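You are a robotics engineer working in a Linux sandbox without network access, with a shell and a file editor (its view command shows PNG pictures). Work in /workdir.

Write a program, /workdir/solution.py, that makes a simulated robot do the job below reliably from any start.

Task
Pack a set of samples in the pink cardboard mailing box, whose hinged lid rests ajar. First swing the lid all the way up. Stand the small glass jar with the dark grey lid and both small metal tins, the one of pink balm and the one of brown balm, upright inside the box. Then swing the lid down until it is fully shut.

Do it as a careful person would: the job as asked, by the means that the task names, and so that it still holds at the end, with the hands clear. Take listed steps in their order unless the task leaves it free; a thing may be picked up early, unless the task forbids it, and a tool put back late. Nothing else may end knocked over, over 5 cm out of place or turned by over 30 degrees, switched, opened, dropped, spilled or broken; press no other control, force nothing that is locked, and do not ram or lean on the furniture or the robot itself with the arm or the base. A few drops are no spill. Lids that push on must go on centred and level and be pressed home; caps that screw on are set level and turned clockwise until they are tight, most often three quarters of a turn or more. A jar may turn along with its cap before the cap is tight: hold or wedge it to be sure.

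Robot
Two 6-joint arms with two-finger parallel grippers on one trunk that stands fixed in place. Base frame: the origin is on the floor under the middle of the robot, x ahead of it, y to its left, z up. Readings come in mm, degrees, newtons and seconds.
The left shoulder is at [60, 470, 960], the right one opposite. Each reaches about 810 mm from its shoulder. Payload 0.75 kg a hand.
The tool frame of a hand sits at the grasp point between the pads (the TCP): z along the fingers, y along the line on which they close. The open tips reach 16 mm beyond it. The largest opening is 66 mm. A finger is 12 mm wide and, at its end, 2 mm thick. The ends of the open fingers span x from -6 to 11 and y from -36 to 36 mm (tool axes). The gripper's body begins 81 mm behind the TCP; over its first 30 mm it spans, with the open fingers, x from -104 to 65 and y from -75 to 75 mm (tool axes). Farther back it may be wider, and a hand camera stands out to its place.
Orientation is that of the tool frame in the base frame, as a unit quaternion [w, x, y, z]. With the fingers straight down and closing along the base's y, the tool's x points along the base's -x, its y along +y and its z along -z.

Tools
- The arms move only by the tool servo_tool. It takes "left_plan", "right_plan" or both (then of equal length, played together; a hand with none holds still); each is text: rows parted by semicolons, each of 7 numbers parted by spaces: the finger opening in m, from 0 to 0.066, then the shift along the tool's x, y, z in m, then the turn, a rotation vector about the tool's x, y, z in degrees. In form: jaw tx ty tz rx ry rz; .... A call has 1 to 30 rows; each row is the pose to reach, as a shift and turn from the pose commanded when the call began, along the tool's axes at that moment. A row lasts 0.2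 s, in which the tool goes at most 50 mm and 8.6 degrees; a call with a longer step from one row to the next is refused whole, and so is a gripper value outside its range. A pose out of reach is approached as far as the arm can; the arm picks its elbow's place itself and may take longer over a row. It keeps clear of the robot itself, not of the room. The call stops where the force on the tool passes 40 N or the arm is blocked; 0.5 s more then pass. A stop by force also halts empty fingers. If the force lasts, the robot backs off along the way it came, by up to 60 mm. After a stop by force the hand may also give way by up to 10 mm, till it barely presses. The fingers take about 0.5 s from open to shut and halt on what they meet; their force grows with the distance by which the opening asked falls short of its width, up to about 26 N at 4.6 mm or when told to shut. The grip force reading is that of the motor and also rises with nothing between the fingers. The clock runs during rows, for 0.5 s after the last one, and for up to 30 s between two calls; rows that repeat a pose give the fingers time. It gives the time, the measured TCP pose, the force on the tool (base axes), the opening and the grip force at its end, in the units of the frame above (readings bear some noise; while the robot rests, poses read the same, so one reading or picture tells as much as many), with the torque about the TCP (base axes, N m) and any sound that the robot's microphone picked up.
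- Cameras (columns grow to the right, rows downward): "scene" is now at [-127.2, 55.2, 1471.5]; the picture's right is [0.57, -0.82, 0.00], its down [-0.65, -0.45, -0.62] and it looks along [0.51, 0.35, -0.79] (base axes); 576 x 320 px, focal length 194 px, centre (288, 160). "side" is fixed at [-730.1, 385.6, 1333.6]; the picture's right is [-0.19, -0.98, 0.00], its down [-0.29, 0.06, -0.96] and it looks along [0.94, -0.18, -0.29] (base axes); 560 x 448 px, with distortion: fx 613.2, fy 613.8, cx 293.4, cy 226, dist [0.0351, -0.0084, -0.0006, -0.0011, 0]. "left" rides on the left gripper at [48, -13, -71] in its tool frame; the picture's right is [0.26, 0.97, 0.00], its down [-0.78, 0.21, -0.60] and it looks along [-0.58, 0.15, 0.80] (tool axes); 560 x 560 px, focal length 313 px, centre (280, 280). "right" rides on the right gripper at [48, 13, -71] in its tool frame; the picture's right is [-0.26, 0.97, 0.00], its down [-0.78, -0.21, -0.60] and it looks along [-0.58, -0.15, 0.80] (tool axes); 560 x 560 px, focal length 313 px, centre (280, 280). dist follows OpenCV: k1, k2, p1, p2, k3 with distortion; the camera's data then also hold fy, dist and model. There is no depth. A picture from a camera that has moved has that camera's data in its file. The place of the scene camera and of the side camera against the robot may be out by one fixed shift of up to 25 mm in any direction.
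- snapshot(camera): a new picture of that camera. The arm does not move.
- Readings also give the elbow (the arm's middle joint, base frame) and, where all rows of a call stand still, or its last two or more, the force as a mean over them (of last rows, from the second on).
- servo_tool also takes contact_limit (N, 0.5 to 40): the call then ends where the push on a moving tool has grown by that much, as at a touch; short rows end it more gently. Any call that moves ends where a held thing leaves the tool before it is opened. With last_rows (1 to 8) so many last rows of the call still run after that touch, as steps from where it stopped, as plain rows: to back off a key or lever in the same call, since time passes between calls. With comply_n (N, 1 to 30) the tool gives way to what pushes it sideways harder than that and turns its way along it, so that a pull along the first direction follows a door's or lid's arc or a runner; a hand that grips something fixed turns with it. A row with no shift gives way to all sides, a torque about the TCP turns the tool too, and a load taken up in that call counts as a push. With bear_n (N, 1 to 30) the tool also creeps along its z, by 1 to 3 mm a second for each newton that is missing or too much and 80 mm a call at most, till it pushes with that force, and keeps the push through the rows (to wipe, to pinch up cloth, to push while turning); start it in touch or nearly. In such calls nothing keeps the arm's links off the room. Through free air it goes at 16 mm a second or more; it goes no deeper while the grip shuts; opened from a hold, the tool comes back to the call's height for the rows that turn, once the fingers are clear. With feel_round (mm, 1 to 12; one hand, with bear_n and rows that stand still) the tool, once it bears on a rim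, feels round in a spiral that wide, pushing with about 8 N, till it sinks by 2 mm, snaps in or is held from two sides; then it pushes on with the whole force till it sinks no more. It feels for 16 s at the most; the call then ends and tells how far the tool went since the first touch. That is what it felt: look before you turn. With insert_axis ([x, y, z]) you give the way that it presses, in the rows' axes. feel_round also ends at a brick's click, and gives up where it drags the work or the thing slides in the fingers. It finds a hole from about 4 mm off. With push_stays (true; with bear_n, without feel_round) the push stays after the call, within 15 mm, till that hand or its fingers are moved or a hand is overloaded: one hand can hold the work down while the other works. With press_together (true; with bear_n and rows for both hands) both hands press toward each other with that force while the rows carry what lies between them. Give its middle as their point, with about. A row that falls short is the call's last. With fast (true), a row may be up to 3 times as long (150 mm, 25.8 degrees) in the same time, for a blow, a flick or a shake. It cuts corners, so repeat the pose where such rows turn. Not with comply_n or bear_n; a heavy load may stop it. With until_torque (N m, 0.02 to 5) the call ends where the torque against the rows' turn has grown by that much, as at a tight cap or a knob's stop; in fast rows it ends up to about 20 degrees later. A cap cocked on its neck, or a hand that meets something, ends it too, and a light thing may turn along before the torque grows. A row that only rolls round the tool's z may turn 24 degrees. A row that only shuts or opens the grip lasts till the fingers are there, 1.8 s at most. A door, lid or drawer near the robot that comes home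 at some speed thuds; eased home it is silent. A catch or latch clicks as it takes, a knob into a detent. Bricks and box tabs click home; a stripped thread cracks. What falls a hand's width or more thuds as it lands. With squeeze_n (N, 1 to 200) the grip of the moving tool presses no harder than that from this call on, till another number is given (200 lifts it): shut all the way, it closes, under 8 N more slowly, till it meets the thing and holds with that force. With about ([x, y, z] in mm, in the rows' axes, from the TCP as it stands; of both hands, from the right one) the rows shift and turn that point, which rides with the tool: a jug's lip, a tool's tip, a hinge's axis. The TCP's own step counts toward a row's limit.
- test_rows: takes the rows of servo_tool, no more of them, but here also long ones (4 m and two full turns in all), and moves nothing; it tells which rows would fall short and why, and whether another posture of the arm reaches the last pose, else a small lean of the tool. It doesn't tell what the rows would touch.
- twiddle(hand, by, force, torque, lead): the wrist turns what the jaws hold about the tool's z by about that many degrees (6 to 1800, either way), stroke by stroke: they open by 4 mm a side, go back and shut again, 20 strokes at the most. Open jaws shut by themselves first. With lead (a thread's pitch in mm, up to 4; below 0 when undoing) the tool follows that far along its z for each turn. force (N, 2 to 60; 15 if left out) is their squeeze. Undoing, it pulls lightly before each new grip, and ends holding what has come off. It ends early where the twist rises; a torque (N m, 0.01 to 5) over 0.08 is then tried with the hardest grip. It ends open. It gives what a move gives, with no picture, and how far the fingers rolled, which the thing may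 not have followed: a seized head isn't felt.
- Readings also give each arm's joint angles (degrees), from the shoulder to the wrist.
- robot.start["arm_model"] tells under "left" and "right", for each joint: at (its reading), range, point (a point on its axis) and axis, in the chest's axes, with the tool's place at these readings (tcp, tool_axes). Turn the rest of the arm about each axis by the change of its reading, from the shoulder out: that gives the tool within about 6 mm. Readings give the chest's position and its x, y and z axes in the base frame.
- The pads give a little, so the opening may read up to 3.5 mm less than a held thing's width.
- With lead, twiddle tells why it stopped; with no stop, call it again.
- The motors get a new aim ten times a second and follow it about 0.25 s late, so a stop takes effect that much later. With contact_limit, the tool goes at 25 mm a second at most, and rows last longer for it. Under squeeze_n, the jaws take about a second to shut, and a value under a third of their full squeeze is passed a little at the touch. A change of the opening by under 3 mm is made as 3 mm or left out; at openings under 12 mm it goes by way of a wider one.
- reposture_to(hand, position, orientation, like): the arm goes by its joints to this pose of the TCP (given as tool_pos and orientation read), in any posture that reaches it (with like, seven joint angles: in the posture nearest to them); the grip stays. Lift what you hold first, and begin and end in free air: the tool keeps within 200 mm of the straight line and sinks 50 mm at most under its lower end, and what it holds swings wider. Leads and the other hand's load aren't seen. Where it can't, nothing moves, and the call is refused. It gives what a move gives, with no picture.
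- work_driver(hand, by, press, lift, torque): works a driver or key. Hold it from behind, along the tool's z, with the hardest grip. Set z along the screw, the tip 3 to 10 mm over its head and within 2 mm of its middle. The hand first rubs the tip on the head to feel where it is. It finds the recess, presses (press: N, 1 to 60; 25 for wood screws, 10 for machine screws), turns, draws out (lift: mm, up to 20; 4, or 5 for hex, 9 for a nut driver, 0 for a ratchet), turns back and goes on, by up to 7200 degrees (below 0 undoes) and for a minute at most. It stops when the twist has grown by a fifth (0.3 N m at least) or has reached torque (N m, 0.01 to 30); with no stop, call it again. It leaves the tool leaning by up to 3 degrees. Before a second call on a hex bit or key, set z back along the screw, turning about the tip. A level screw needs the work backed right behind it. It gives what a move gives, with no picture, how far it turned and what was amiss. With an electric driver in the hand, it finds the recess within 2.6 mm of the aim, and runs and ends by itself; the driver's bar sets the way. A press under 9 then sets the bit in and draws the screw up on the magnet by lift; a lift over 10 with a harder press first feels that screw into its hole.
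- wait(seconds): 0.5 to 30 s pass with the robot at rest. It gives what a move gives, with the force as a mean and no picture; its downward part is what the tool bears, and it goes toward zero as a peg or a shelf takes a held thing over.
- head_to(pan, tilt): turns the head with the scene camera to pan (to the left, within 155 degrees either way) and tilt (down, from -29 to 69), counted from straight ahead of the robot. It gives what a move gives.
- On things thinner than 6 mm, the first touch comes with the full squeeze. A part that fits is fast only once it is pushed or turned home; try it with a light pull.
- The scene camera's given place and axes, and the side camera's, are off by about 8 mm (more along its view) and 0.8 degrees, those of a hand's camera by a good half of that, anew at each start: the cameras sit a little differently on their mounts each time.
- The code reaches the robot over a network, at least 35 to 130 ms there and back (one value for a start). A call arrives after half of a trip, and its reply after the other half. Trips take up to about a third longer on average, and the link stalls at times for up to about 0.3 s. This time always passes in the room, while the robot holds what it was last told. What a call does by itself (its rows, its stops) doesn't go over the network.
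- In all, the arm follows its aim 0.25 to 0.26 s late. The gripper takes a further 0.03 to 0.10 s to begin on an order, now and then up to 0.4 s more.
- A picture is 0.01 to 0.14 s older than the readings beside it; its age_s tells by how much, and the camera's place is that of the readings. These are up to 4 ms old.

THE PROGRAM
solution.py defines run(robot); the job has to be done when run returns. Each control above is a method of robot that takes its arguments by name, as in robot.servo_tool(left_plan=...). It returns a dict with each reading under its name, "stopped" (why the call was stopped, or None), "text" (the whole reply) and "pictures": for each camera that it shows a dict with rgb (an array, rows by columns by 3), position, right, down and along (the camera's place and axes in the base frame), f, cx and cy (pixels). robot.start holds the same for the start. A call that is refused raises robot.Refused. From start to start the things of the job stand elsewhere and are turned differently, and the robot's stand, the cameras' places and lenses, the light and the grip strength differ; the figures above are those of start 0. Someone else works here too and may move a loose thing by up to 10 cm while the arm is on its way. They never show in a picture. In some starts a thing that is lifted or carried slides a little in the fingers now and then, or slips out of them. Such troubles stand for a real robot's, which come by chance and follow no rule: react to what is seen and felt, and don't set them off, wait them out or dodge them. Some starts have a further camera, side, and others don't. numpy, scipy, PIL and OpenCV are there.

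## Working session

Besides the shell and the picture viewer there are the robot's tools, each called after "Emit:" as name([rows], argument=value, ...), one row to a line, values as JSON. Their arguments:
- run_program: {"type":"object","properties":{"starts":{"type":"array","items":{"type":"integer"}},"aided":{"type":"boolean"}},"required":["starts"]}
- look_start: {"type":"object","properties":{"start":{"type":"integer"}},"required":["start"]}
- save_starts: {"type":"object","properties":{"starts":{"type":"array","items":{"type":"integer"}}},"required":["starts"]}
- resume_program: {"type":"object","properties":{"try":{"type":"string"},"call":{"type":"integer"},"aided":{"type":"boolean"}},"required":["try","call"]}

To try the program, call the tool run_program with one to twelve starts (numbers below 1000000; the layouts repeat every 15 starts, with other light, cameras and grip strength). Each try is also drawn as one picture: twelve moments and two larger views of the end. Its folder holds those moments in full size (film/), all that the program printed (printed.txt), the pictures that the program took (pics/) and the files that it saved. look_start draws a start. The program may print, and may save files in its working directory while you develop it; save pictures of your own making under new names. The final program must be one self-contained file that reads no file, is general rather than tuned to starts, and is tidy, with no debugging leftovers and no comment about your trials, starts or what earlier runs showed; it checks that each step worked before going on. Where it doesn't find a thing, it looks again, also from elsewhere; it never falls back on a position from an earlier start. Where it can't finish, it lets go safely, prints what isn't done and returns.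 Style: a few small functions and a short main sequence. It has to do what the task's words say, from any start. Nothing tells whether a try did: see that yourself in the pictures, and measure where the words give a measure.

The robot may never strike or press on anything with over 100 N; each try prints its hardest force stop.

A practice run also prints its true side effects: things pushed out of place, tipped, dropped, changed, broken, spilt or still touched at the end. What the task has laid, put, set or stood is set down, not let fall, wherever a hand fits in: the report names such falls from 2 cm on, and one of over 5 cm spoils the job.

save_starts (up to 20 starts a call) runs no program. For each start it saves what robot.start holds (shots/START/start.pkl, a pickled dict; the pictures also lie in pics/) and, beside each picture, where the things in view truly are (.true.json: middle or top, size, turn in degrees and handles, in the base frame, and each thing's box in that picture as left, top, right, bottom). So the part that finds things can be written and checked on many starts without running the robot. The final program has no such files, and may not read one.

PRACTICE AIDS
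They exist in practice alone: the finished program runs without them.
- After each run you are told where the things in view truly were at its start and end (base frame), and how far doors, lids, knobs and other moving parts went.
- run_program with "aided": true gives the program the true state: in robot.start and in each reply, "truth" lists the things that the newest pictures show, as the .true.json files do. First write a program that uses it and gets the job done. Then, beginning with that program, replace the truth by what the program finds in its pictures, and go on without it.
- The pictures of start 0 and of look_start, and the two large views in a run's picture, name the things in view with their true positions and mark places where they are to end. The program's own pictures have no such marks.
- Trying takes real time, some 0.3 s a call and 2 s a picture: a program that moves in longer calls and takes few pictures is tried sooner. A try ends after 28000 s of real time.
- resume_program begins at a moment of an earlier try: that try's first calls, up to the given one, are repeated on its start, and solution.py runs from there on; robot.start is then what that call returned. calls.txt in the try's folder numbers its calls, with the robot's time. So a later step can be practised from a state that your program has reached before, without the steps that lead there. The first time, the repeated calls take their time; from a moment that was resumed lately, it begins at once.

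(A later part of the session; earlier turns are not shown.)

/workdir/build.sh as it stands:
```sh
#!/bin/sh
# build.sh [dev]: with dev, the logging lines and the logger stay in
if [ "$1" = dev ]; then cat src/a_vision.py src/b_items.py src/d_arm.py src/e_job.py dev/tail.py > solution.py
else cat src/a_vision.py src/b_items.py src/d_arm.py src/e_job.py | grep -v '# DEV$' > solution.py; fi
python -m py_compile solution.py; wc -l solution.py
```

```bash
cd /workdir && cat src/b_items.py src/d_arm.py
```

```text
# ---------------------------------------------------------------- the samples

@dataclass(frozen=True)
class Sample:
    name: str
    radius: float
    height: float
    face: float             # radius of the dark circle on top: the lid, or the tin's mouth
    red: tuple              # ranges of that circle's colour
    yellow: tuple
    looks: tuple            # how it stands out: weights of light and red, and how far it runs down the side

    def has_colour(self, view, points):
        red, yellow = (np.median(sample(hue, view.project(points + DISC * self.face)), -1)
                       for hue in (view.red, view.yellow))
        return (self.red[0] < red) & (red < self.red[1]) & (self.yellow[0] < yellow) & (yellow < self.yellow[1])

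    def rim(self, top):
        return top + RING[::2] * self.radius


JAR = Sample("glass jar", 26.0, 51.0, 22.0, (-0.15, 0.13), (-0.3, 0.2), ((1, 1.5, 12), (0, 2, 0)))
PINK_TIN = Sample("tin of pink balm", 21.0, 42.0, 19.0, (0.2, 1.0), (-0.5, -0.04), ((1, -1.5, 0),))
BROWN_TIN = Sample("tin of brown balm", 21.0, 42.0, 19.0, (0.2, 1.0), (-0.04, 0.5), ((1, -1.5, 0),))
SAMPLES = (JAR, PINK_TIN, BROWN_TIN)
RING = circle(1.0, 48)
DISC = np.vstack([circle(0.3, 4), circle(0.6, 7)])


def fit_face(view, image, thing, skirt, guess):
    """The middle of a standing sample's top near guess, how well it fits, and on how many points."""
    def model(x):
        tilted = view.changed(axes=turn(x[3], x[4], 0) @ view.axes)
        near_side = RING @ (tilted.eye - x[:3]) > thing.face
        points = x[:3] + thing.face * RING - skirt * near_side[:, None] * UP
        uv, normals = tilted.outline(points, np.cross(UP, RING))
        return uv, -normals, True

    size = thing.face * view.f / np.linalg.norm(view.eye - guess)
    reaches = np.maximum(np.round(size * np.array([0.3, 0.2, 0.12, 0.09])), 3)
    x, quality, count = fit_edges(view, image, model, [*guess, 0, 0], [20, 20, 12, 1, 1], reaches, 0.08)
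    return x[:3], quality, count


def find_sample(view, thing, near, span, least=0.8):
    """The middle of a standing sample's top within span of near; None if the view shows none."""
    ticks = np.arange(-span, span + 1, max(span / 70, 2))
    tops = near + np.stack(np.meshgrid(ticks, ticks, [0]), -1).reshape(-1, 1, 3)
    tops = tops[thing.has_colour(view, tops)]
    if not len(tops):
        return None
    inner, outer = (view.project(tops + RING[::2] * (thing.face + d)) for d in (-4, 2))
    for light, red, skirt in thing.looks:
        image = light * view.light + red * view.red
        contrast = np.clip(sample(image, outer) - sample(image, inner), -0.1, 0.4)
        score = (contrast * sample(view.clear, inner) * sample(view.clear, outer)).mean(1)
        for _ in range(3):
            guess = tops[score.argmax(), 0]
            top, quality, count = fit_face(view, image, thing, skirt, guess)
            SEEN.append((top, quality, count, score.max(), thing.has_colour(view, top)))  # DEV
            if quality > least and count > 28 and abs(top[2] - near[2]) < 22 and thing.has_colour(view, top):
                return top
            score[np.linalg.norm(tops[:, 0] - guess, axis=1) < thing.face] = -1
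    return None
SEEN = []  # DEV


def mantle(view, tin, poses, ahead=0.0):
    """Pixels round the near half of a lying tin, for poses of (middle of its upper side, heading of its axis)."""
    middle, heading = poses[:, None, :3] - tin.radius * UP, np.radians(poses[:, 3:])
    axis = np.stack([np.cos(heading), np.sin(heading), 0 * heading], -1)
    side = unit(np.cross(axis, view.eye - middle))
    share, end = np.tile(np.linspace(-0.75, 0.75, 7), 2) + ahead, np.repeat([-1, 1], 7)
    length, arc = np.r_[share, end][:, None] * tin.height / 2, np.r_[end, share][:, None] * np.pi / 2
    return view.project(middle + length * axis + tin.radius * (np.cos(arc) * np.cross(side, axis) + np.sin(arc) * side))


def find_lying(view, tin, near, span):
    """How well a lying tin within span of near fits the view, the middle of its upper side and its axis' heading."""
    # Directions are complex numbers; squared, they are the same for an edge from dark to light and back.
    rise = np.dstack(np.gradient(cv2.GaussianBlur(view.light, (0, 0), 0.8))) @ [1j, 1]
    edges = rise ** 2 / (np.abs(rise) ** 2 + 0.012 ** 2) * view.clear
    edges, scale = np.float32(np.dstack([edges.real, edges.imag])), view.f / np.linalg.norm(view.eye - near)
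    ticks, nearby = np.arange(-span, span + 1, 4), np.mgrid[-2:3, -2:3, -2:3, -4:5:2].reshape(4, -1).T
    steps = np.stack(np.meshgrid(ticks, ticks, [0], np.arange(0, 180, 15)), -1).reshape(-1, 4)
    pose = np.r_[near, 0]
    for offsets, blur in ((steps, 1.3), (2 * nearby, 1.0), (nearby, 0.6)):
        uv = mantle(view, tin, pose + offsets)
        way = unit(mantle(view, tin, pose + offsets, 0.01) - uv) @ [1, -1j]
        on_edge = -(sample(cv2.GaussianBlur(edges, (0, 0), blur * scale), uv) @ [1, 1j] * way ** 2).real
        sides = on_edge.reshape(-1, 4, 7).mean(2)
        colour = np.abs(sample(view.red, (uv + uv.mean(1, keepdims=True)) / 2)).mean(1)
        score = sides.mean(1) + 0.5 * sides.min(1) - 2 * np.maximum(colour - 0.2, 0)
        pose = pose + offsets[score.argmax()]
    return score.max(), pose[:3], pose[3]


# ---------------------------------------------------------------- what else stands on the table

def match_corners(a, b):
    """For each corner that both views show: the two eyes and the two rays to it."""
    square = np.float32([[200, 60], [360, 60], [360, 220], [200, 220]])
    warp = cv2.getPerspectiveTransform(square, np.float32(b.project(a.on_plane(square, TABLE_Z + 60))))
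    first, second = (np.uint8(np.clip(128 + 150 * (v.light - cv2.GaussianBlur(v.light, (0, 0), 12)), 0, 255))
                     for v in (a, b))
    second = cv2.warpPerspective(second, warp, first.shape[::-1], flags=cv2.INTER_LINEAR | cv2.WARP_INVERSE_MAP)
    here = cv2.goodFeaturesToTrack(first, 600, 0.01, 4, mask=cv2.erode(np.uint8(a.clear), np.ones((9, 9))))
    there = cv2.calcOpticalFlowPyrLK(first, second, here, None, winSize=(13, 13), maxLevel=2)[0]
    back, _, error = cv2.calcOpticalFlowPyrLK(second, first, there, None, winSize=(13, 13), maxLevel=2)
    here, there = here[:, 0], cv2.perspectiveTransform(there, warp)[:, 0]
    good = (np.linalg.norm(back[:, 0] - here, axis=1) < 0.7) & (sample(b.clear, there) > 0.99) & (error[:, 0] < 20)
    return np.stack(np.broadcast_arrays(a.eye, b.eye, unit(a.rays(here)), unit(b.rays(there))), 1)[good]


def cross_rays(matches, tilt):
    """Where each pair of rays meets, by how much they miss, and whether they meet nearby."""
    eye, base = matches[:, 0], matches[:, 1] - matches[:, 0]
    first, second = matches[:, 2] @ tilt.T, matches[:, 3] @ tilt.T
    normal = np.cross(first, second)
    sine = np.linalg.norm(normal, axis=1) + 1e-9
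    depth = (np.cross(base, second) * normal).sum(1) / sine ** 2
    return eye + first * depth[:, None], (normal * base).sum(1) / sine, (100 < depth) & (depth < 400) & (sine > 0.08)


def find_clutter(views):
    """Points on the things that a row of views shows, and the hand's true tilt in that row."""
    matches = np.vstack([match_corners(*pair[::way]) for pair in zip(views, views[1:]) for way in (1, -1)])
    _, miss, nearby = cross_rays(matches, np.eye(3))
    matches = matches[nearby & (np.abs(miss) < 8)]
    pitch, yaw = least_squares(lambda x: np.r_[cross_rays(matches, turn(x[0], 0, x[1]))[1], x / 3], np.zeros(2),
                               loss="cauchy", f_scale=0.7).x
    tilt = turn(pitch, 0, yaw)
    points, miss, _ = cross_rays(matches, tilt)
    points = points[np.abs(miss) < 2]
    return points[cKDTree(points).query(points, 4)[0][:, -1] < 9], tilt


# ---------------------------------------------------------------- an arm

class Trouble(Exception):
    """A step did not go as planned."""


def tool(heading=0.0, lean=0.0):
    """Tool axes with the fingers down, then leaning forward; the camera looks along heading."""
    return turn(0, 0, heading) @ turn(0, -lean, 0) @ np.diag([-1.0, 1.0, -1.0])


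def angle_between(a, b):
    return np.degrees(Rotation.from_matrix(a.T @ b).magnitude())


def heading_of(vector):
    return math.degrees(math.atan2(vector[1], vector[0]))


def spread_poses(poses, speed):
    """One pose for each 0.2 s along the path, with a gentle start and end."""
    points, axes = np.array([p for p, _ in poses]), [a for _, a in poses]
    lengths = [max(np.linalg.norm(points[i + 1] - points[i]), 5 * angle_between(*axes[i:i + 2]), 0.01)
               for i in range(len(poses) - 1)]
    marks = np.r_[0, np.cumsum(lengths)]
    share = np.linspace(0, 1, math.ceil(marks[-1] / (0.2 * speed)) + 2)[1:]
    at = np.minimum(marks[-1] * share ** 2 * (3 - 2 * share), marks[-1])
    return list(zip(np.stack([np.interp(at, marks, c) for c in points.T], 1),
                    Slerp(marks, Rotation.from_matrix(axes))(at).as_matrix()))


class Arm:
    JOINTS = [0, 1, 3, 4, 5, 6]
    SQUEEZE = 8.0           # N, a gentle grip that is ample for the weight of a sample
    # How far friction leaves each joint from its command, after it has moved up and down.
    LAG = np.array([[-0.2, -0.1, -0.1, -0.15, -0.2, -0.25], [0.2, 1.6, 1.0, 0.15, 0.25, 0.2]])

    def __init__(self, robot, hand):
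        self.robot, self.hand, self.side = robot, hand, 1 if hand == "left" else -1
        model, chest = robot.start["arm_model"][hand], np.array(robot.start["chest position"])
        self.zero, self.limits, self.pivots, self.hinges = (
            np.array(model[key])[self.JOINTS] for key in ("at", "range", "point", "axis"))
        self.pivots, self.hinges = self.pivots + chest, unit(self.hinges)
        self.zero_pose = model["tcp"] + chest, np.transpose(model["tool_axes"])
        self.shoulder, self.lag, self.jaw = self.pivots[1], self.LAG.copy(), OPEN
        self.read(robot.start)
        self.command = self.tcp, self.axes
        picture = robot.start["pictures"][hand]
        camera = np.stack([picture[key] for key in ("right", "down", "along")], 1)
        self.given_mount = self.axes.T @ (picture["position"] - self.tcp), self.axes.T @ camera
        self.mount, self.backdrops, self.tilt = self.given_mount, [], np.eye(3)
        self.casts = [colour_cast(picture)]

    def read(self, reply):
        self.tcp = np.array(reply[self.hand + "_tool_pos"], float)
        self.axes = Rotation.from_quat(np.roll(reply[self.hand + "_orientation"], -1)).as_matrix()
        self.joints = np.array(reply[self.hand + "_joint angles"])[self.JOINTS]
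        self.opening = reply[self.hand + "_grip_width"]
        self.force = np.linalg.norm(reply[self.hand + "_contact_force"])

    def forward(self, joints):
        """The tool's place and axes at these joint angles, and the arm's Jacobian."""
        turns = Rotation.from_rotvec(self.hinges * (joints - self.zero)[:, None], degrees=True).as_matrix()
        axes, shift, hinges, pivots = np.eye(3), np.zeros(3), [], []
        for hinge, pivot, step in zip(self.hinges, self.pivots, turns):
            hinges.append(axes @ hinge)
            pivots.append(axes @ pivot + shift)
            axes, shift = axes @ step, axes @ (pivot - step @ pivot) + shift
        tcp = axes @ self.zero_pose[0] + shift
        return tcp, axes @ self.zero_pose[1], np.hstack([np.cross(hinges, tcp - pivots), hinges]).T

    def inverse(self, tcp, axes, joints):
        """Joint angles for a pose, found from the given ones on; None if it is out of reach."""
        for _ in range(40):
            place, turned, jacobian = self.forward(joints)
            error = np.r_[tcp - place, Rotation.from_matrix(axes @ turned.T).as_rotvec()]
            if np.abs(error[:3]).max() < 0.02 and np.abs(error[3:]).max() < 2e-4:
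                return joints
            step = np.degrees(np.linalg.lstsq(jacobian, error, rcond=None)[0])
            joints = np.clip(joints + step * min(1, 20 / np.abs(step).max()), *self.limits.T)
        return None

    def posture(self):
        """The joint angles that give the present pose in the model."""
        joints = self.inverse(self.tcp, self.axes, self.joints)
        return self.joints if joints is None else joints

    def reaches(self, tcp, axes):
        """Whether the arm gets to this pose neither fully stretched nor folded onto its shoulder."""
        upper, fore = np.linalg.norm(self.pivots[[2, 4]] - self.pivots[[1, 2]], axis=1)
        wrist = tcp - axes[:, 2] * np.linalg.norm(self.zero_pose[0] - self.pivots[4])
        way = wrist - self.shoulder
        return np.linalg.norm(way) < upper + fore - 40 and np.linalg.norm(way[:2]) > 150

    def within_reach(self, tcp, axes):
        """The place itself, or the nearest one at its height toward the shoulder that the arm reaches."""
        inward = unit((self.shoulder - tcp) * [1, 1, 0])
        return next((tcp + d * inward for d in range(0, 500, 5) if self.reaches(tcp + d * inward, axes)), tcp)

    def settle(self):
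        """Commands the arm to where it is, so that later rows start from a known pose."""
        self.command = self.tcp, self.axes
        quaternion = np.roll(Rotation.from_matrix(self.axes).as_quat(), 1)
        with suppress(self.robot.Refused):
            self.read(self.robot.reposture_to(hand=self.hand, position=self.tcp.tolist(),
                                              orientation=quaternion.tolist()))

    def play(self, commands, **options):
        for first in range(0, len(commands), 30):
            (tcp, axes), part = self.command, commands[first:first + 30]
            rows = [np.r_[self.jaw / 1000, axes.T @ (p - tcp) / 1000,
                          Rotation.from_matrix(axes.T @ a).as_rotvec(degrees=True)] for p, a in part]
            plan = ";".join(" ".join(f"{value:.5f}" for value in row) for row in rows)
            reply = self.robot.servo_tool(**{self.hand + "_plan": plan}, **options)
            self.read(reply)
            self.command = part[-1]
            if reply["stopped"] or "out of reach" in reply["text"]:
                self.settle()
            if reply["stopped"]:
                raise Trouble(f"the {self.hand} arm was stopped: {reply['stopped']}")

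    def move(self, *poses, speed=110.0, pressing=False):
        """Moves through (place, axes) poses, leading each joint by what friction holds back."""
        begin = joints = self.posture()
        commanded = self.inverse(*self.command, joints)
        lag, commands = 0 * joints if commanded is None else joints - commanded, [self.command]
        for pose in spread_poses([(self.tcp, self.axes), *poses], speed):
            before, joints = joints, self.inverse(*pose, joints)
            if joints is None:
                raise Trouble(f"the {self.hand} arm cannot reach {np.round(pose[0])}")
            lag = np.clip(lag - 10 * (joints - before), *self.lag)
            command = self.forward(joints - lag)[:2]
            if (np.linalg.norm(command[0] - commands[-1][0]) > 48
                    or angle_between(command[1], commands[-1][1]) > 8.3):
                commands += spread_poses([commands[-1], command], 120)[:-1]
            commands.append(command)
        self.play(commands[1:] + commands[-1:])
        if not pressing:
            if np.linalg.norm(self.tcp - poses[-1][0]) > 35:
                raise Trouble(f"the {self.hand} arm fell short of {np.round(poses[-1][0])}")
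            ended = self.posture()
            for edge, way in enumerate((1, -1)):
                moved = (way * (ended - begin) > 0.2) & (lag == self.lag[edge])
                seen = np.clip(ended - joints + lag, self.LAG[edge] - 0.8, self.LAG[edge] + 0.8)
                self.lag[edge, moved] = seen[moved]
            self.lag.sort(axis=0)
            sag = poses[-1][0][2] - self.tcp[2]
            if sag > 4:
                self.play([(self.command[0] + min(sag, 25) * UP, self.command[1])] * 2)

    def grip(self, opening):
        self.jaw = opening
        self.play([self.command] * 2, **({} if opening else {"squeeze_n": self.SQUEEZE}))

    def look(self):
        """A picture from the hand, with the fingers left out; the first few also place the camera."""
        picture = self.robot.snapshot(camera=self.hand)["pictures"][self.hand]
        self.casts.append(colour_cast(picture))
        view = View(picture, np.median(self.casts, 0), self.tcp, self.tilt @ self.axes, self.given_mount, self.opening)
        if self.opening > OPEN - 1 and len(self.backdrops) < 6:
            self.backdrops.append(view.light)
            mount, quality = fit_mount(view.changed(light=np.mean(self.backdrops, 0)))
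            if quality > 0.6:
                self.mount = mount
        view.mount = self.mount
        hide_fingers(view)
        return view
```

```bash
cd /workdir && cat src/a_vision.py
```

```text
"""Packs a glass jar and two balm tins into a mailing box and shuts its lid.

The left arm does the job by its hand camera; the right arm only hands over what stands beyond its reach.
"""
import copy
import math
from contextlib import suppress
from dataclasses import dataclass, replace

import cv2
import numpy as np
from scipy.optimize import least_squares
from scipy.spatial import cKDTree
from scipy.spatial.transform import Rotation, Slerp

# Lengths are in mm and angles in degrees, in the base frame unless said otherwise.
UP = np.array([0.0, 0.0, 1.0])
TABLE_Z = 750.0
BOX_SIZE = np.array([130.0, 190.0, 60.0])       # front to hinge, along the hinge, height
LID_SIZE = np.array([142.0, 190.0, 3.0])
HINGE = np.array([65.0, 0.0, 62.0])             # from the middle of the box's underside
WALL = 3.0
LID_OPEN = 130.0
LID_ANGLES = (0.0, 30.0, 65.0, 100.0, LID_OPEN)
OPEN = 66.0


def turn(*vector):
    """Rotation matrix of a rotation vector."""
    return Rotation.from_rotvec(vector, degrees=True).as_matrix()


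def unit(v):
    return v / (np.linalg.norm(v, axis=-1, keepdims=True) + 1e-9)


def circle(radius, count):
    a = np.arange(count) * 2 * np.pi / count
    return radius * np.stack([np.cos(a), np.sin(a), 0 * a], 1)


def along(a, b, count):
    """Points spread between a and b, and the direction of the line at each."""
    share = (np.arange(count)[:, None] + 0.5) / count
    return a + share * (b - a), np.tile(unit(b - a), (count, 1))


# ---------------------------------------------------------------- pictures

def sample(image, uv, outside=0.0):
    flat = uv.reshape(-1, uv.shape[-2], 2).astype(np.float32)
    values = cv2.remap(image, flat[..., 0], flat[..., 1], cv2.INTER_LINEAR,
                       borderMode=cv2.BORDER_CONSTANT, borderValue=(outside,) * 3)
    return values.reshape(uv.shape[:-1] + image.shape[2:])


def colour_cast(picture):
    """The usual colour of the picture's brighter half, as a share of its green."""
    rgb = cv2.blur(picture["rgb"].astype(np.float32), (5, 5))[::4, ::4] + 1
    bright = rgb[rgb[..., 1] >= np.median(rgb[..., 1])]
    return np.median(bright / bright[:, 1:2], 0)


class View:
    """A hand picture, with the camera's place and maps of what the picture shows."""

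    def __init__(self, picture, cast, tcp, axes, mount, opening):
        self.f, self.centre = picture["f"], np.array([picture["cx"], picture["cy"]]) - 0.5
        self.tcp, self.axes, self.mount, self.opening = tcp, axes, mount, opening
        rgb = cv2.GaussianBlur(picture["rgb"].astype(np.float32), (0, 0), 0.8)
        log = np.log(rgb / cast + 12)
        self.light = log[..., 1].copy()
        red, yellow = log[..., 0] - log[..., 1], log[..., 1] - log[..., 2]
        pale = (self.light > np.median(self.light)) & (np.abs(red) < 0.08)
        self.red, self.yellow = (hue - (np.median(hue[pale]) if pale.mean() > 0.05 else 0) for hue in (red, yellow))
        self.pink = np.clip(self.red - 0.5 * np.maximum(self.yellow, 0), -0.03, 0.3)
        self.red += (rgb[..., 0] > 250) * np.clip(2 * self.red, 0, 0.15)     # a clipped red is redder than it reads
        self.glare = False
        self.clear = np.ones_like(self.light)
        self.clear[:3], self.clear[-3:], self.clear[:, :3], self.clear[:, -3:] = 0, 0, 0, 0

    @property
    def eye(self):
        return self.tcp + self.axes @ self.mount[0]

    def project(self, points):
        q = (points - self.eye) @ (self.axes @ self.mount[1])
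        return np.clip(self.centre + self.f * q[..., :2] / np.maximum(q[..., 2:], 1e-3), -3e4, 3e4)

    def rays(self, uv):
        return np.insert((uv - self.centre) / self.f, 2, 1, axis=-1) @ (self.axes @ self.mount[1]).T

    def on_plane(self, uv, height):
        """The points at this height that the pixels show."""
        rays = self.rays(uv)
        return self.eye + rays * (height - self.eye[2]) / np.minimum(rays[..., 2:], -0.01)

    def outline(self, points, tangents):
        """Pixels of points on a curve, and the curve's normals there."""
        uv = self.project(points)
        t = unit(self.project(points + 0.1 * tangents) - uv)
        return uv, np.stack([t[:, 1], -t[:, 0]], 1)

    def changed(self, **parts):
        other = copy.copy(self)
        vars(other).update(parts)
        return other

    def hide(self, points):
        """Leaves out the part of the picture that a convex body covers."""
        hull = cv2.convexHull(np.round(self.project(points)).astype(np.int32))
        cv2.fillConvexPoly(self.clear, hull, 0)
        cv2.polylines(self.clear, [hull], True, 0, 11)


def edge_offsets(view, image, uv, normals, reach, least):
    """How far along each normal the image rises most steeply, and whether it does so at all."""
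    steps = np.arange(-reach - 1.5, reach + 2, 0.5)
    line = uv[:, None] + steps[:, None] * normals[:, None]
    aside = normals[:, None, ::-1] * [1.2, -1.2]
    profile = sum(sample(image, line + k * aside) for k in (-1, 0, 1)) / 3
    rise = (profile[:, 4:] - profile[:, :-4]) * (sample(view.clear, line)[:, 2:-2] > 0.99)
    steps, rows = steps[2:-2], np.arange(len(uv))
    best = (rise * (1 - 0.5 * (steps / reach) ** 2))[:, 1:-1].argmax(1) + 1
    before, peak, after = rise[rows, best - 1], rise[rows, best], rise[rows, best + 1]
    shift = np.clip((before - after) / np.minimum(before - 2 * peak + after, -1e-6), -2, 2) / 4
    return steps[best] + shift, peak > least


def fit_edges(view, image, model, guess, spread, reaches, least):
    """Bends model(x) -> (pixels, normals, shown) onto the image's edges, x staying near guess.

    Returns x, the share of the shown points that lie on an edge, and how many are shown."""
    guess, stiffness = np.array(guess, float), np.array(spread, float) ** -2
    x = guess.copy()
    for reach in reaches:
        uv, normals, shown = model(x)
        shown = shown & (sample(view.clear, uv) > 0.99)
        offset, found = edge_offsets(view, image, uv, normals, reach, least)
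        slope = np.stack([((model(x + d)[0] - uv) * normals).sum(1) / 0.02
                          for d in 0.02 * np.eye(len(x))], 1)
        step = np.zeros(len(x))
        for scale in (reach, reach / 2, reach / 3, reach / 3):
            weight = 0.4 * (shown & found) / (1 + ((offset - slope @ step) / scale) ** 2) ** 2
            step = np.linalg.solve((slope.T * weight) @ slope + np.diag(stiffness),
                                   slope.T @ (weight * offset) + stiffness * (guess - x))
        x += step
    on_edge = shown & found & (np.abs(offset - slope @ step) < reach / 2)
    return x, on_edge.sum() / max(shown.sum(), 1), int(shown.sum())


# ---------------------------------------------------------------- the fingers in the picture

def finger_corners(side, opening):
    """The finger's outline as its camera sees it, from root to tip to root (tool frame)."""
    corners = np.array([[18.2, 19.5, -25.6], [10.1, 2.2, 14.4], [10.1, -0.05, 14.4],
                        [0.5, -0.15, 14.2], [-23.3, 6.5, -50.8]])
    return (corners + [0, opening / 2, 0]) * [1, side, 1]


def hide_fingers(view):
    for side in (-1, 1):
        corners = finger_corners(side, view.opening)
        roots = corners[[1, 3]] + 1.6 * (corners[[0, 4]] - corners[[1, 3]])
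        view.hide(np.vstack([corners, roots]) @ view.axes.T + view.tcp)


def fit_mount(view):
    """Where the camera truly sits on the hand, from the outline of the open fingers."""
    lines = []
    for side in (-1, 1):
        c = finger_corners(side, view.opening)
        lines += [along(*c[[i, i + 1][::-side]], n) for i, n in ((0, 24), (2, 8), (3, 24))]
    points, tangents = (np.vstack(part) for part in zip(*lines))
    on_hand = view.changed(tcp=np.zeros(3), axes=np.eye(3))

    def mount(x):
        return view.mount[0] + x[:3], view.mount[1] @ turn(*x[3:])

    def model(x):
        return *on_hand.changed(mount=mount(x)).outline(points, tangents), True

    def contrast(shift):
        uv, normals, _ = model(np.r_[shift, 0, 0, 0])
        inner, outer = sample(view.light, np.stack([uv - 4 * normals, uv + 4 * normals]), 4.0)
        return np.clip(outer - inner, 0, 0.6).mean()

    shifts = np.mgrid[-12:13:2, -12:13:2, -15:16:3].reshape(3, -1).T
    guess = np.r_[max(shifts, key=contrast), 0, 0, 0]
    x, quality, _ = fit_edges(view, view.light, model, guess, [4, 4, 4, 0.3, 0.3, 0.3],
                              (10, 6, 4, 3), 0.1)
    return mount(x), quality


# ---------------------------------------------------------------- the box

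@dataclass
class Box:
    foot: np.ndarray        # middle of the underside
    yaw: float              # direction from the front wall to the hinge
    lid: float              # 0 is shut

    def point(self, local):
        return self.foot + np.asarray(local) @ turn(0, 0, self.yaw).T

    def local(self, point):
        return (point - self.foot) @ turn(0, 0, self.yaw)

    def on_arc(self, angle, radius, sideways=0.0):
        return self.point(HINGE + turn(0, angle, 0) @ [-radius, sideways, 0])

    def blocks(self):
        """The body and the lid, each as middle, axes and half size."""
        axes = turn(0, 0, self.yaw)
        return [(self.foot + UP * BOX_SIZE[2] / 2, axes, BOX_SIZE / 2),
                (self.on_arc(self.lid, LID_SIZE[0] / 2), axes @ turn(0, self.lid, 0), LID_SIZE / 2)]

    def edges(self):
        """Points along all edges of body and lid, and the edges' directions."""
        parts = [(middle + (BLOCK_EDGES[0] * half) @ axes.T, BLOCK_EDGES[1] @ axes.T)
                 for middle, axes, half in self.blocks()]
        keep = np.r_[BLOCK_EDGES[1][:, 2] >= 0, BLOCK_EDGES[1][:, 2] == 0]
        return [np.vstack(part)[keep] for part in zip(*parts)]

    def surface(self):
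        """Points on the inner rim and on the lid."""
        grid = np.mgrid[-1:1:23j, -1:1:33j, 1:2].reshape(3, -1).T
        (body, body_axes, body_half), (lid, lid_axes, lid_half) = self.blocks()
        rim = grid[np.abs(grid[:, :2]).max(1) > 0.999] * (body_half - [WALL, WALL, 0])
        return np.vstack([body + rim @ body_axes.T, lid + (grid[::2] * lid_half) @ lid_axes.T])

    def holds(self, point):
        return bool((np.abs(self.local(point)[:2]) < BOX_SIZE[:2] / 2 - 12).all())

    def pink_at(self, view, uv):
        """Which pixels show the box, save the top of its lid where glare bleaches that."""
        rays, hit = view.rays(uv), False
        for middle, axes, half in self.blocks():
            start, way = (view.eye - middle) @ axes, rays @ axes + 1e-9
            enter, leave = np.sort([(-half - start) / way, (half - start) / way], axis=0)
            inside = np.maximum(enter.max(-1), 0) < leave.min(-1)
            hit = hit | inside
        return hit & ~(inside & (enter.argmax(-1) == 2) & (view.glare and start[2] > 0))

    def outline(self, view):
        """Pixels of the edges, normals into the box, and which of them are on its silhouette."""
        uv, normals = view.outline(*self.edges())
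        hits = self.pink_at(view, uv + np.reshape([0.5, 5, -0.5, -5], (4, 1, 1)) * normals)
        ahead, behind = hits[0] | hits[1], hits[2] | hits[3]
        return uv, normals * np.where(ahead, 1, -1)[:, None], (ahead != behind) & (hits[0] != hits[2])


BLOCK_EDGES = [np.vstack(part) for part in zip(*(
    along(np.roll([-1.0, a, b], axis), np.roll([1.0, a, b], axis), (20, 28, 8)[axis])
    for axis in range(3) for a in (-1, 1) for b in (-1, 1)))]


def search_box(view, guess, span, yaws, lids):
    """The place near guess where the box's silhouette has most pink inside and least outside."""
    pink = cv2.GaussianBlur(np.clip(view.pink / 0.08 - 0.4, 0, 1), (0, 0), 2)
    step = max(span / 12, 4)
    ticks = np.arange(-span, span + 1, step)
    shifts = np.stack(np.meshgrid(ticks, ticks, [0]), -1).reshape(-1, 1, 3)
    best, best_score = guess, -1
    for box in (replace(guess, yaw=yaw, lid=lid) for yaw in yaws for lid in lids):
        _, normals, shown = box.outline(view)
        if not shown.any():
            continue
        uv = view.project(box.edges()[0][shown][::2] + shifts)
        across = normals[shown][::2] * 0.9 * step * view.f / np.linalg.norm(view.eye - box.foot)
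        seen = sample(view.clear, uv + across) * sample(view.clear, uv - across)
        score = (seen * (sample(pink, uv + across) - sample(pink, uv - across))).mean(1)
        if score.max() > best_score:
            best, best_score = replace(box, foot=box.foot + shifts[score.argmax(), 0]), score.max()
    return best


def fit_box(view, guess, lid_spread=10.0, tilt_spread=2.5):
    """The box and the hand's true tilt that fit the picture, how well, and on how many points."""
    def unpack(x):
        return Box(x[:3], x[3], x[4]), turn(x[5], x[6], 0)

    def model(x):
        box, tilt = unpack(x)
        return box.outline(view.changed(axes=tilt @ view.axes))

    x, quality, count = fit_edges(view, view.pink, model, [*guess.foot, guess.yaw, guess.lid, 0, 0],
                                  [30, 30, 10, 8, lid_spread, tilt_spread, tilt_spread],
                                  (20, 14, 10, 7, 5, 4, 3), 0.025)
    return *unpack(x), quality, count


def pink_cover(view, box, tilt):
    """How many more pink pixels than others the box would cover."""
    uv = np.dstack(np.meshgrid(*(np.arange(0, size, 4) for size in view.pink.shape[::-1])))
    covered = box.pink_at(view.changed(axes=tilt @ view.axes), uv) * view.clear[::4, ::4]
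    return (covered * np.clip(view.pink[::4, ::4] / 0.04 - 1, -1, 1)).sum()


def rough_box(view, guess):
    return search_box(view, guess, 240, range(-30, 31, 10), LID_ANGLES)


def locate_box(plain, guess):
    """The box in the view, near guess or further off, and the hand's tilt; None if it isn't there.

    A second try allows for glare."""
    for view in (plain, plain.changed(glare=True)):
        fits = [fit_box(view, search_box(view, start, 28, start.yaw + np.arange(-6, 7, 3), [lid]))
                for start in (guess, rough_box(view, guess)) for lid in LID_ANGLES]
        box, tilt, quality, count = max(fits, key=lambda fit: fit[2] * pink_cover(view, *fit[:2]))
        dbg('box', box.foot, '%.1f %.1f q%.2f n%d' % (box.yaw, box.lid, quality, count), Rotation.from_matrix(tilt).as_rotvec(degrees=True), ['%.0f:%.2f:%d' % (f[0].lid, f[2], pink_cover(view, *f[:2])) for f in fits[:len(LID_ANGLES)]])  # DEV
        if quality > 0.7 and count > 40:
            return box, tilt
    return None
```

```bash
cd /workdir && mkdir -p dev/src_righting && cp src/*.py dev/src_righting/ && cp dev/src_046a/*.py src/ && diff -r dev/src_043 src | grep -v '^Only' | cut -c1-200; ./build.sh; awk 'length>120' solution.py; grep -n 'dbg\|DEV\|SEEN' solution.py; cat dev/sum.sh; python -m pyflakes solution.py 2>&1 | head
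```

```text
diff -r dev/src_043/a_vision.py src/a_vision.py
77c77,78
<         self.glare = cv2.dilate(np.uint8((rgb[..., 0] > 250) & (self.pink < 0.05)), np.ones((5, 5)))
---
>         self.red += (rgb[..., 0] > 250) * np.clip(2 * self.red, 0, 0.15)     # a clipped red is redder than it reads
>         self.glare = False
234,235c235,237
<     def hit_by(self, eye, rays):
<         hit = False
---
>     def pink_at(self, view, uv):
>         """Which pixels show the box, save the top of its lid where glare bleaches that."""
>         rays, hit = view.rays(uv), False
237,240c239,243
<             start, way = (eye - middle) @ axes, rays @ axes + 1e-9
<             a, b = (-half - start) / way, (half - start) / way
<             hit = hit | (np.maximum(np.minimum(a, b).max(-1), 0) < np.maximum(a, b).min(-1))
<         return hit
---
>             start, way = (view.eye - middle) @ axes, rays @ axes + 1e-9
>             enter, leave = np.sort([(-half - start) / way, (half - start) / way], axis=0)
>             inside = np.maximum(enter.max(-1), 0) < leave.min(-1)
>             hit = hit | inside
>         return hit & ~(inside & (enter.argmax(-1) == 2) & (view.glare and start[2] > 0))
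245c248
<         hits = self.hit_by(view.eye, view.rays(uv + np.reshape([0.5, 5, -0.5, -5], (4, 1, 1)) * normals))
---
>         hits = self.pink_at(view, uv + np.reshape([0.5, 5, -0.5, -5], (4, 1, 1)) * normals)
247c250
<         return uv, normals * np.where(ahead, 1, -1)[:, None], ahead != behind
---
>         return uv, normals * np.where(ahead, 1, -1)[:, None], (ahead != behind) & (hits[0] != hits[2])
263a267,268
>         if not shown.any():
>             continue
291c296
<     covered = box.hit_by(view.eye, view.rays(uv) @ tilt.T) * view.clear[::4, ::4]
---
>     covered = box.pink_at(view.changed(axes=tilt @ view.axes), uv) * view.clear[::4, ::4]
299c304
< def locate_box(whole, guess):
---
> def locate_box(plain, guess):
302,303c307,308
<     A second try leaves out what glare has bleached."""
<     for view in (whole, whole.changed(clear=whole.clear * (1 - whole.glare))):
---
>     A second try allows for glare."""
>     for view in (plain, plain.changed(glare=True)):
1049 solution.py
#!/bin/sh
# sum.sh RUN: one block for each start
for r in runs/$1*; do echo "$r maxF $(grep -o ' F[0-9]*' $r/dbg.txt | tr -d ' F' | sort -n | tail -1) minboxq $(grep '^box' $r/dbg.txt | grep -o ' q[0-9.]*' | sort | head -1) lids $(grep '^box' $r/dbg.txt | sed 's/.*\] \(\S*\) \(\S*\) q.*/\2/' | tr '\n' ' ')"
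echo "   plans: $(grep '^plan' $r/dbg.txt | sed 's/plan \(.\)[a-z]* \(glass \|tin of \)\(.\).* lean \([0-9]*\) room \(\S*\).*/\1\3:\4:\5/' | tr '\n' ' ')  rechecks $(grep '^recheck' $r/dbg.txt | grep -o 'q[0-9.]*' | tr '\n' ' ') $(grep -c 'pick.*None' $r/dbg.txt) none"; grep '!!' $r/dbg.txt | cut -c1-140; done
python3.13: No module named pyflakes
```

Emit:
run_program(starts=[352,353])

```text
start 352: the program ran to its end; ended at 327 s after 226 calls; force stops 0; side effects: none; picture: runs/049_start352/film.png
truly, at the start (base frame, mm): pink mailer lid middle [403.0, 330.0, 847.0], turned to 29.3 degrees (shut 0.0, open 130.0); sample jar middle [360.0, 110.0, 774.0], turned -90.0 degrees; pink mailer inside top [400.0, 330.0, 753.0], turned -90.0 degrees; balm tin middle [369.0, -122.0, 771.0], turned 26.0 degrees; balm tin middle [471.0, 109.0, 771.0], turned 86.0 degrees; glass cleaner spray trigger middle [430.0, -253.0, 975.0], turned to -0.0 degrees (shut 0.0, open 20.0); glass cleaner spray middle [430.0, -290.0, 885.0], turned -90.0 degrees; card reader middle [480.0, -460.0, 761.0], turned -78.0 degrees; pink mailer middle [400.0, 330.0, 780.0], turned -90.0 degrees; eye shadow palette lid middle [556.0, 546.0, 805.0], turned to 105.0 degrees (shut 0.0, open 125.0); eye shadow palette middle [500.0, 540.0, 756.0], turned -84.0 degrees; lip gloss middle [480.0, 690.0, 802.0], turned -90.0 degrees; airbrush compressor vent valve middle [643.0, -150.0, 939.0], turned to 0.0 degrees (shut 0.0, open 90.0); lip gloss middle [450.0, 730.0, 802.0], turned -90.0 degrees; card reader charger middle [730.0, -450.0, 768.0], turned -90.0 degrees; bulb mirror middle [740.0, 470.0, 985.0], turned -90.0 degrees
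truly, at the end (base frame, mm): pink mailer lid middle [385.0, 328.0, 812.0], turned to -0.0 degrees (shut 0.0, open 130.0); sample jar middle [388.0, 380.0, 777.0], turned -77.0 degrees; balm tin middle [391.0, 327.0, 774.0], turned 104.0 degrees; balm tin middle [381.0, 268.0, 774.0], turned 52.0 degrees; lid middle [388.0, 380.0, 798.0], turned -77.0 degrees; pink mailer middle [391.0, 328.0, 780.0], turned -90.0 degrees; glass cleaner spray trigger middle [430.0, -253.0, 975.0], turned to -0.0 degrees (shut 0.0, open 20.0); eye shadow palette lid middle [556.0, 546.0, 805.0], turned to 105.0 degrees (shut 0.0, open 125.0); eye shadow palette middle [500.0, 540.0, 756.0], turned -84.0 degrees; lip gloss middle [480.0, 690.0, 802.0], turned -90.0 degrees; glass cleaner spray middle [430.0, -290.0, 885.0], turned -90.0 degrees; lip gloss middle [450.0, 730.0, 802.0], turned -90.0 degrees; lip gloss middle [480.0, 770.0, 802.0], turned -90.0 degrees; card reader middle [480.0, -460.0, 761.0], turned -78.0 degrees; bulb mirror middle [740.0, 470.0, 985.0], turned -90.0 degrees; microfibre cloth middle [585.0, 167.0, 753.0], its own corners [[512.0, 246.0, 754.0], [508.0, 99.0, 753.0], [655.0, 91.0, 755.0], [659.0, 238.0, 754.0]], 100% lying open
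truly, parts that move: pink mailer lid turns from 0 (shut) to 130 (open) degrees: 29.3 at the start, -0 to 130 on the way, -0 at the end; glass cleaner spray trigger turns from 0 (shut) to 20 (open) degrees: -0 at the start, -0 to -0 on the way, -0 at the end; eye shadow palette lid turns from 0 (shut) to 125 (open) degrees: 105 at the start, 105 to 105 on the way, 105 at the end; airbrush compressor vent valve turns from 0 (shut) to 90 (open) degrees: 0 at the start, 0 to 0 on the way, 0 at the end; bulb mirror power switch slides from 0 (shut) to 18 (open) mm: 0 at the start, 0 to 0 on the way, 0 at the end; airbrush air slider slides from 0 (shut) to 18 (open) mm: 0 at the start, 0 to 0 on the way, 0 at the end; airbrush compressor power switch slides from 0 (shut) to 18 (open) mm: 0 at the start, 0 to 0 on the way, 0 at the end; mirror table blushers drawer slides from 0 (shut) to 330 (open) mm: 0 at the start, 0 to 0 on the way, 0 at the end
Done: the samples stand in the box and its lid is shut.

start 353: the program ran to its end; ended at 344 s after 257 calls; force stops 0; side effects: none; picture: runs/049_start353/film.png
truly, at the start (base frame, mm): pink mailer lid middle [403.0, 330.0, 847.0], turned to 29.3 degrees (shut 0.0, open 130.0); sample jar middle [360.0, 110.0, 774.0], turned -90.0 degrees; pink mailer inside top [400.0, 330.0, 753.0], turned -90.0 degrees; balm tin middle [367.0, -54.0, 771.0], turned 166.0 degrees; balm tin middle [442.0, 151.0, 771.0], turned -166.0 degrees; glass cleaner spray trigger middle [430.0, -253.0, 975.0], turned to -0.0 degrees (shut 0.0, open 20.0); glass cleaner spray middle [430.0, -290.0, 885.0], turned -90.0 degrees; card reader middle [480.0, -460.0, 761.0], turned -78.0 degrees; airbrush compressor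 vent valve middle [643.0, -150.0, 939.0], turned to 0.0 degrees (shut 0.0, open 90.0); pink mailer middle [400.0, 330.0, 780.0], turned -90.0 degrees; card reader charger middle [730.0, -450.0, 768.0], turned -90.0 degrees; airbrush compressor power switch middle [596.0, -111.0, 898.0], slid to 0.0 (shut 0.0, open 18.0)
truly, at the end (base frame, mm): pink mailer lid middle [410.0, 329.0, 812.0], turned to -0.0 degrees (shut 0.0, open 130.0); sample jar middle [413.0, 383.0, 777.0], turned -73.0 degrees; balm tin middle [414.0, 325.0, 774.0], turned -162.0 degrees; balm tin middle [418.0, 266.0, 774.0], turned -156.0 degrees; lid middle [413.0, 383.0, 798.0], turned -73.0 degrees; eye shadow palette lid middle [556.0, 546.0, 805.0], turned to 105.0 degrees (shut 0.0, open 125.0); pink mailer middle [416.0, 329.0, 780.0], turned -90.0 degrees; eye shadow palette middle [500.0, 540.0, 756.0], turned -84.0 degrees; glass cleaner spray trigger middle [430.0, -253.0, 975.0], turned to -0.0 degrees (shut 0.0, open 20.0); lip gloss middle [480.0, 690.0, 802.0], turned -90.0 degrees; lip gloss middle [450.0, 730.0, 802.0], turned -90.0 degrees; glass cleaner spray middle [430.0, -290.0, 885.0], turned -90.0 degrees; bulb mirror middle [740.0, 470.0, 985.0], turned -90.0 degrees; lip gloss middle [480.0, 770.0, 802.0], turned -90.0 degrees; card reader middle [480.0, -460.0, 761.0], turned -78.0 degrees; microfibre cloth middle [585.0, 167.0, 753.0], its own corners [[512.0, 246.0, 754.0], [508.0, 99.0, 753.0], [655.0, 91.0, 755.0], [659.0, 238.0, 754.0]], 100% lying open
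truly, parts that move: pink mailer lid turns from 0 (shut) to 130 (open) degrees: 29.3 at the start, -0 to 130 on the way, -0 at the end; glass cleaner spray trigger turns from 0 (shut) to 20 (open) degrees: -0 at the start, -0 to -0 on the way, -0 at the end; airbrush compressor vent valve turns from 0 (shut) to 90 (open) degrees: 0 at the start, 0 to 0 on the way, 0 at the end; airbrush compressor power switch slides from 0 (shut) to 18 (open) mm: 0 at the start, 0 to 0 on the way, 0 at the end; eye shadow palette lid turns from 0 (shut) to 125 (open) degrees: 105 at the start, 105 to 105 on the way, 105 at the end; bulb mirror power switch slides from 0 (shut) to 18 (open) mm: 0 at the start, 0 to 0 on the way, 0 at the end; airbrush air slider slides from 0 (shut) to 18 (open) mm: 0 at the start, 0 to 0 on the way, 0 at the end; mirror table blushers drawer slides from 0 (shut) to 330 (open) mm: 0 at the start, 0 to 0 on the way, 0 at the end
Trying again: the tin of brown balm is not where it was
Done: the samples stand in the box and its lid is shut.
```

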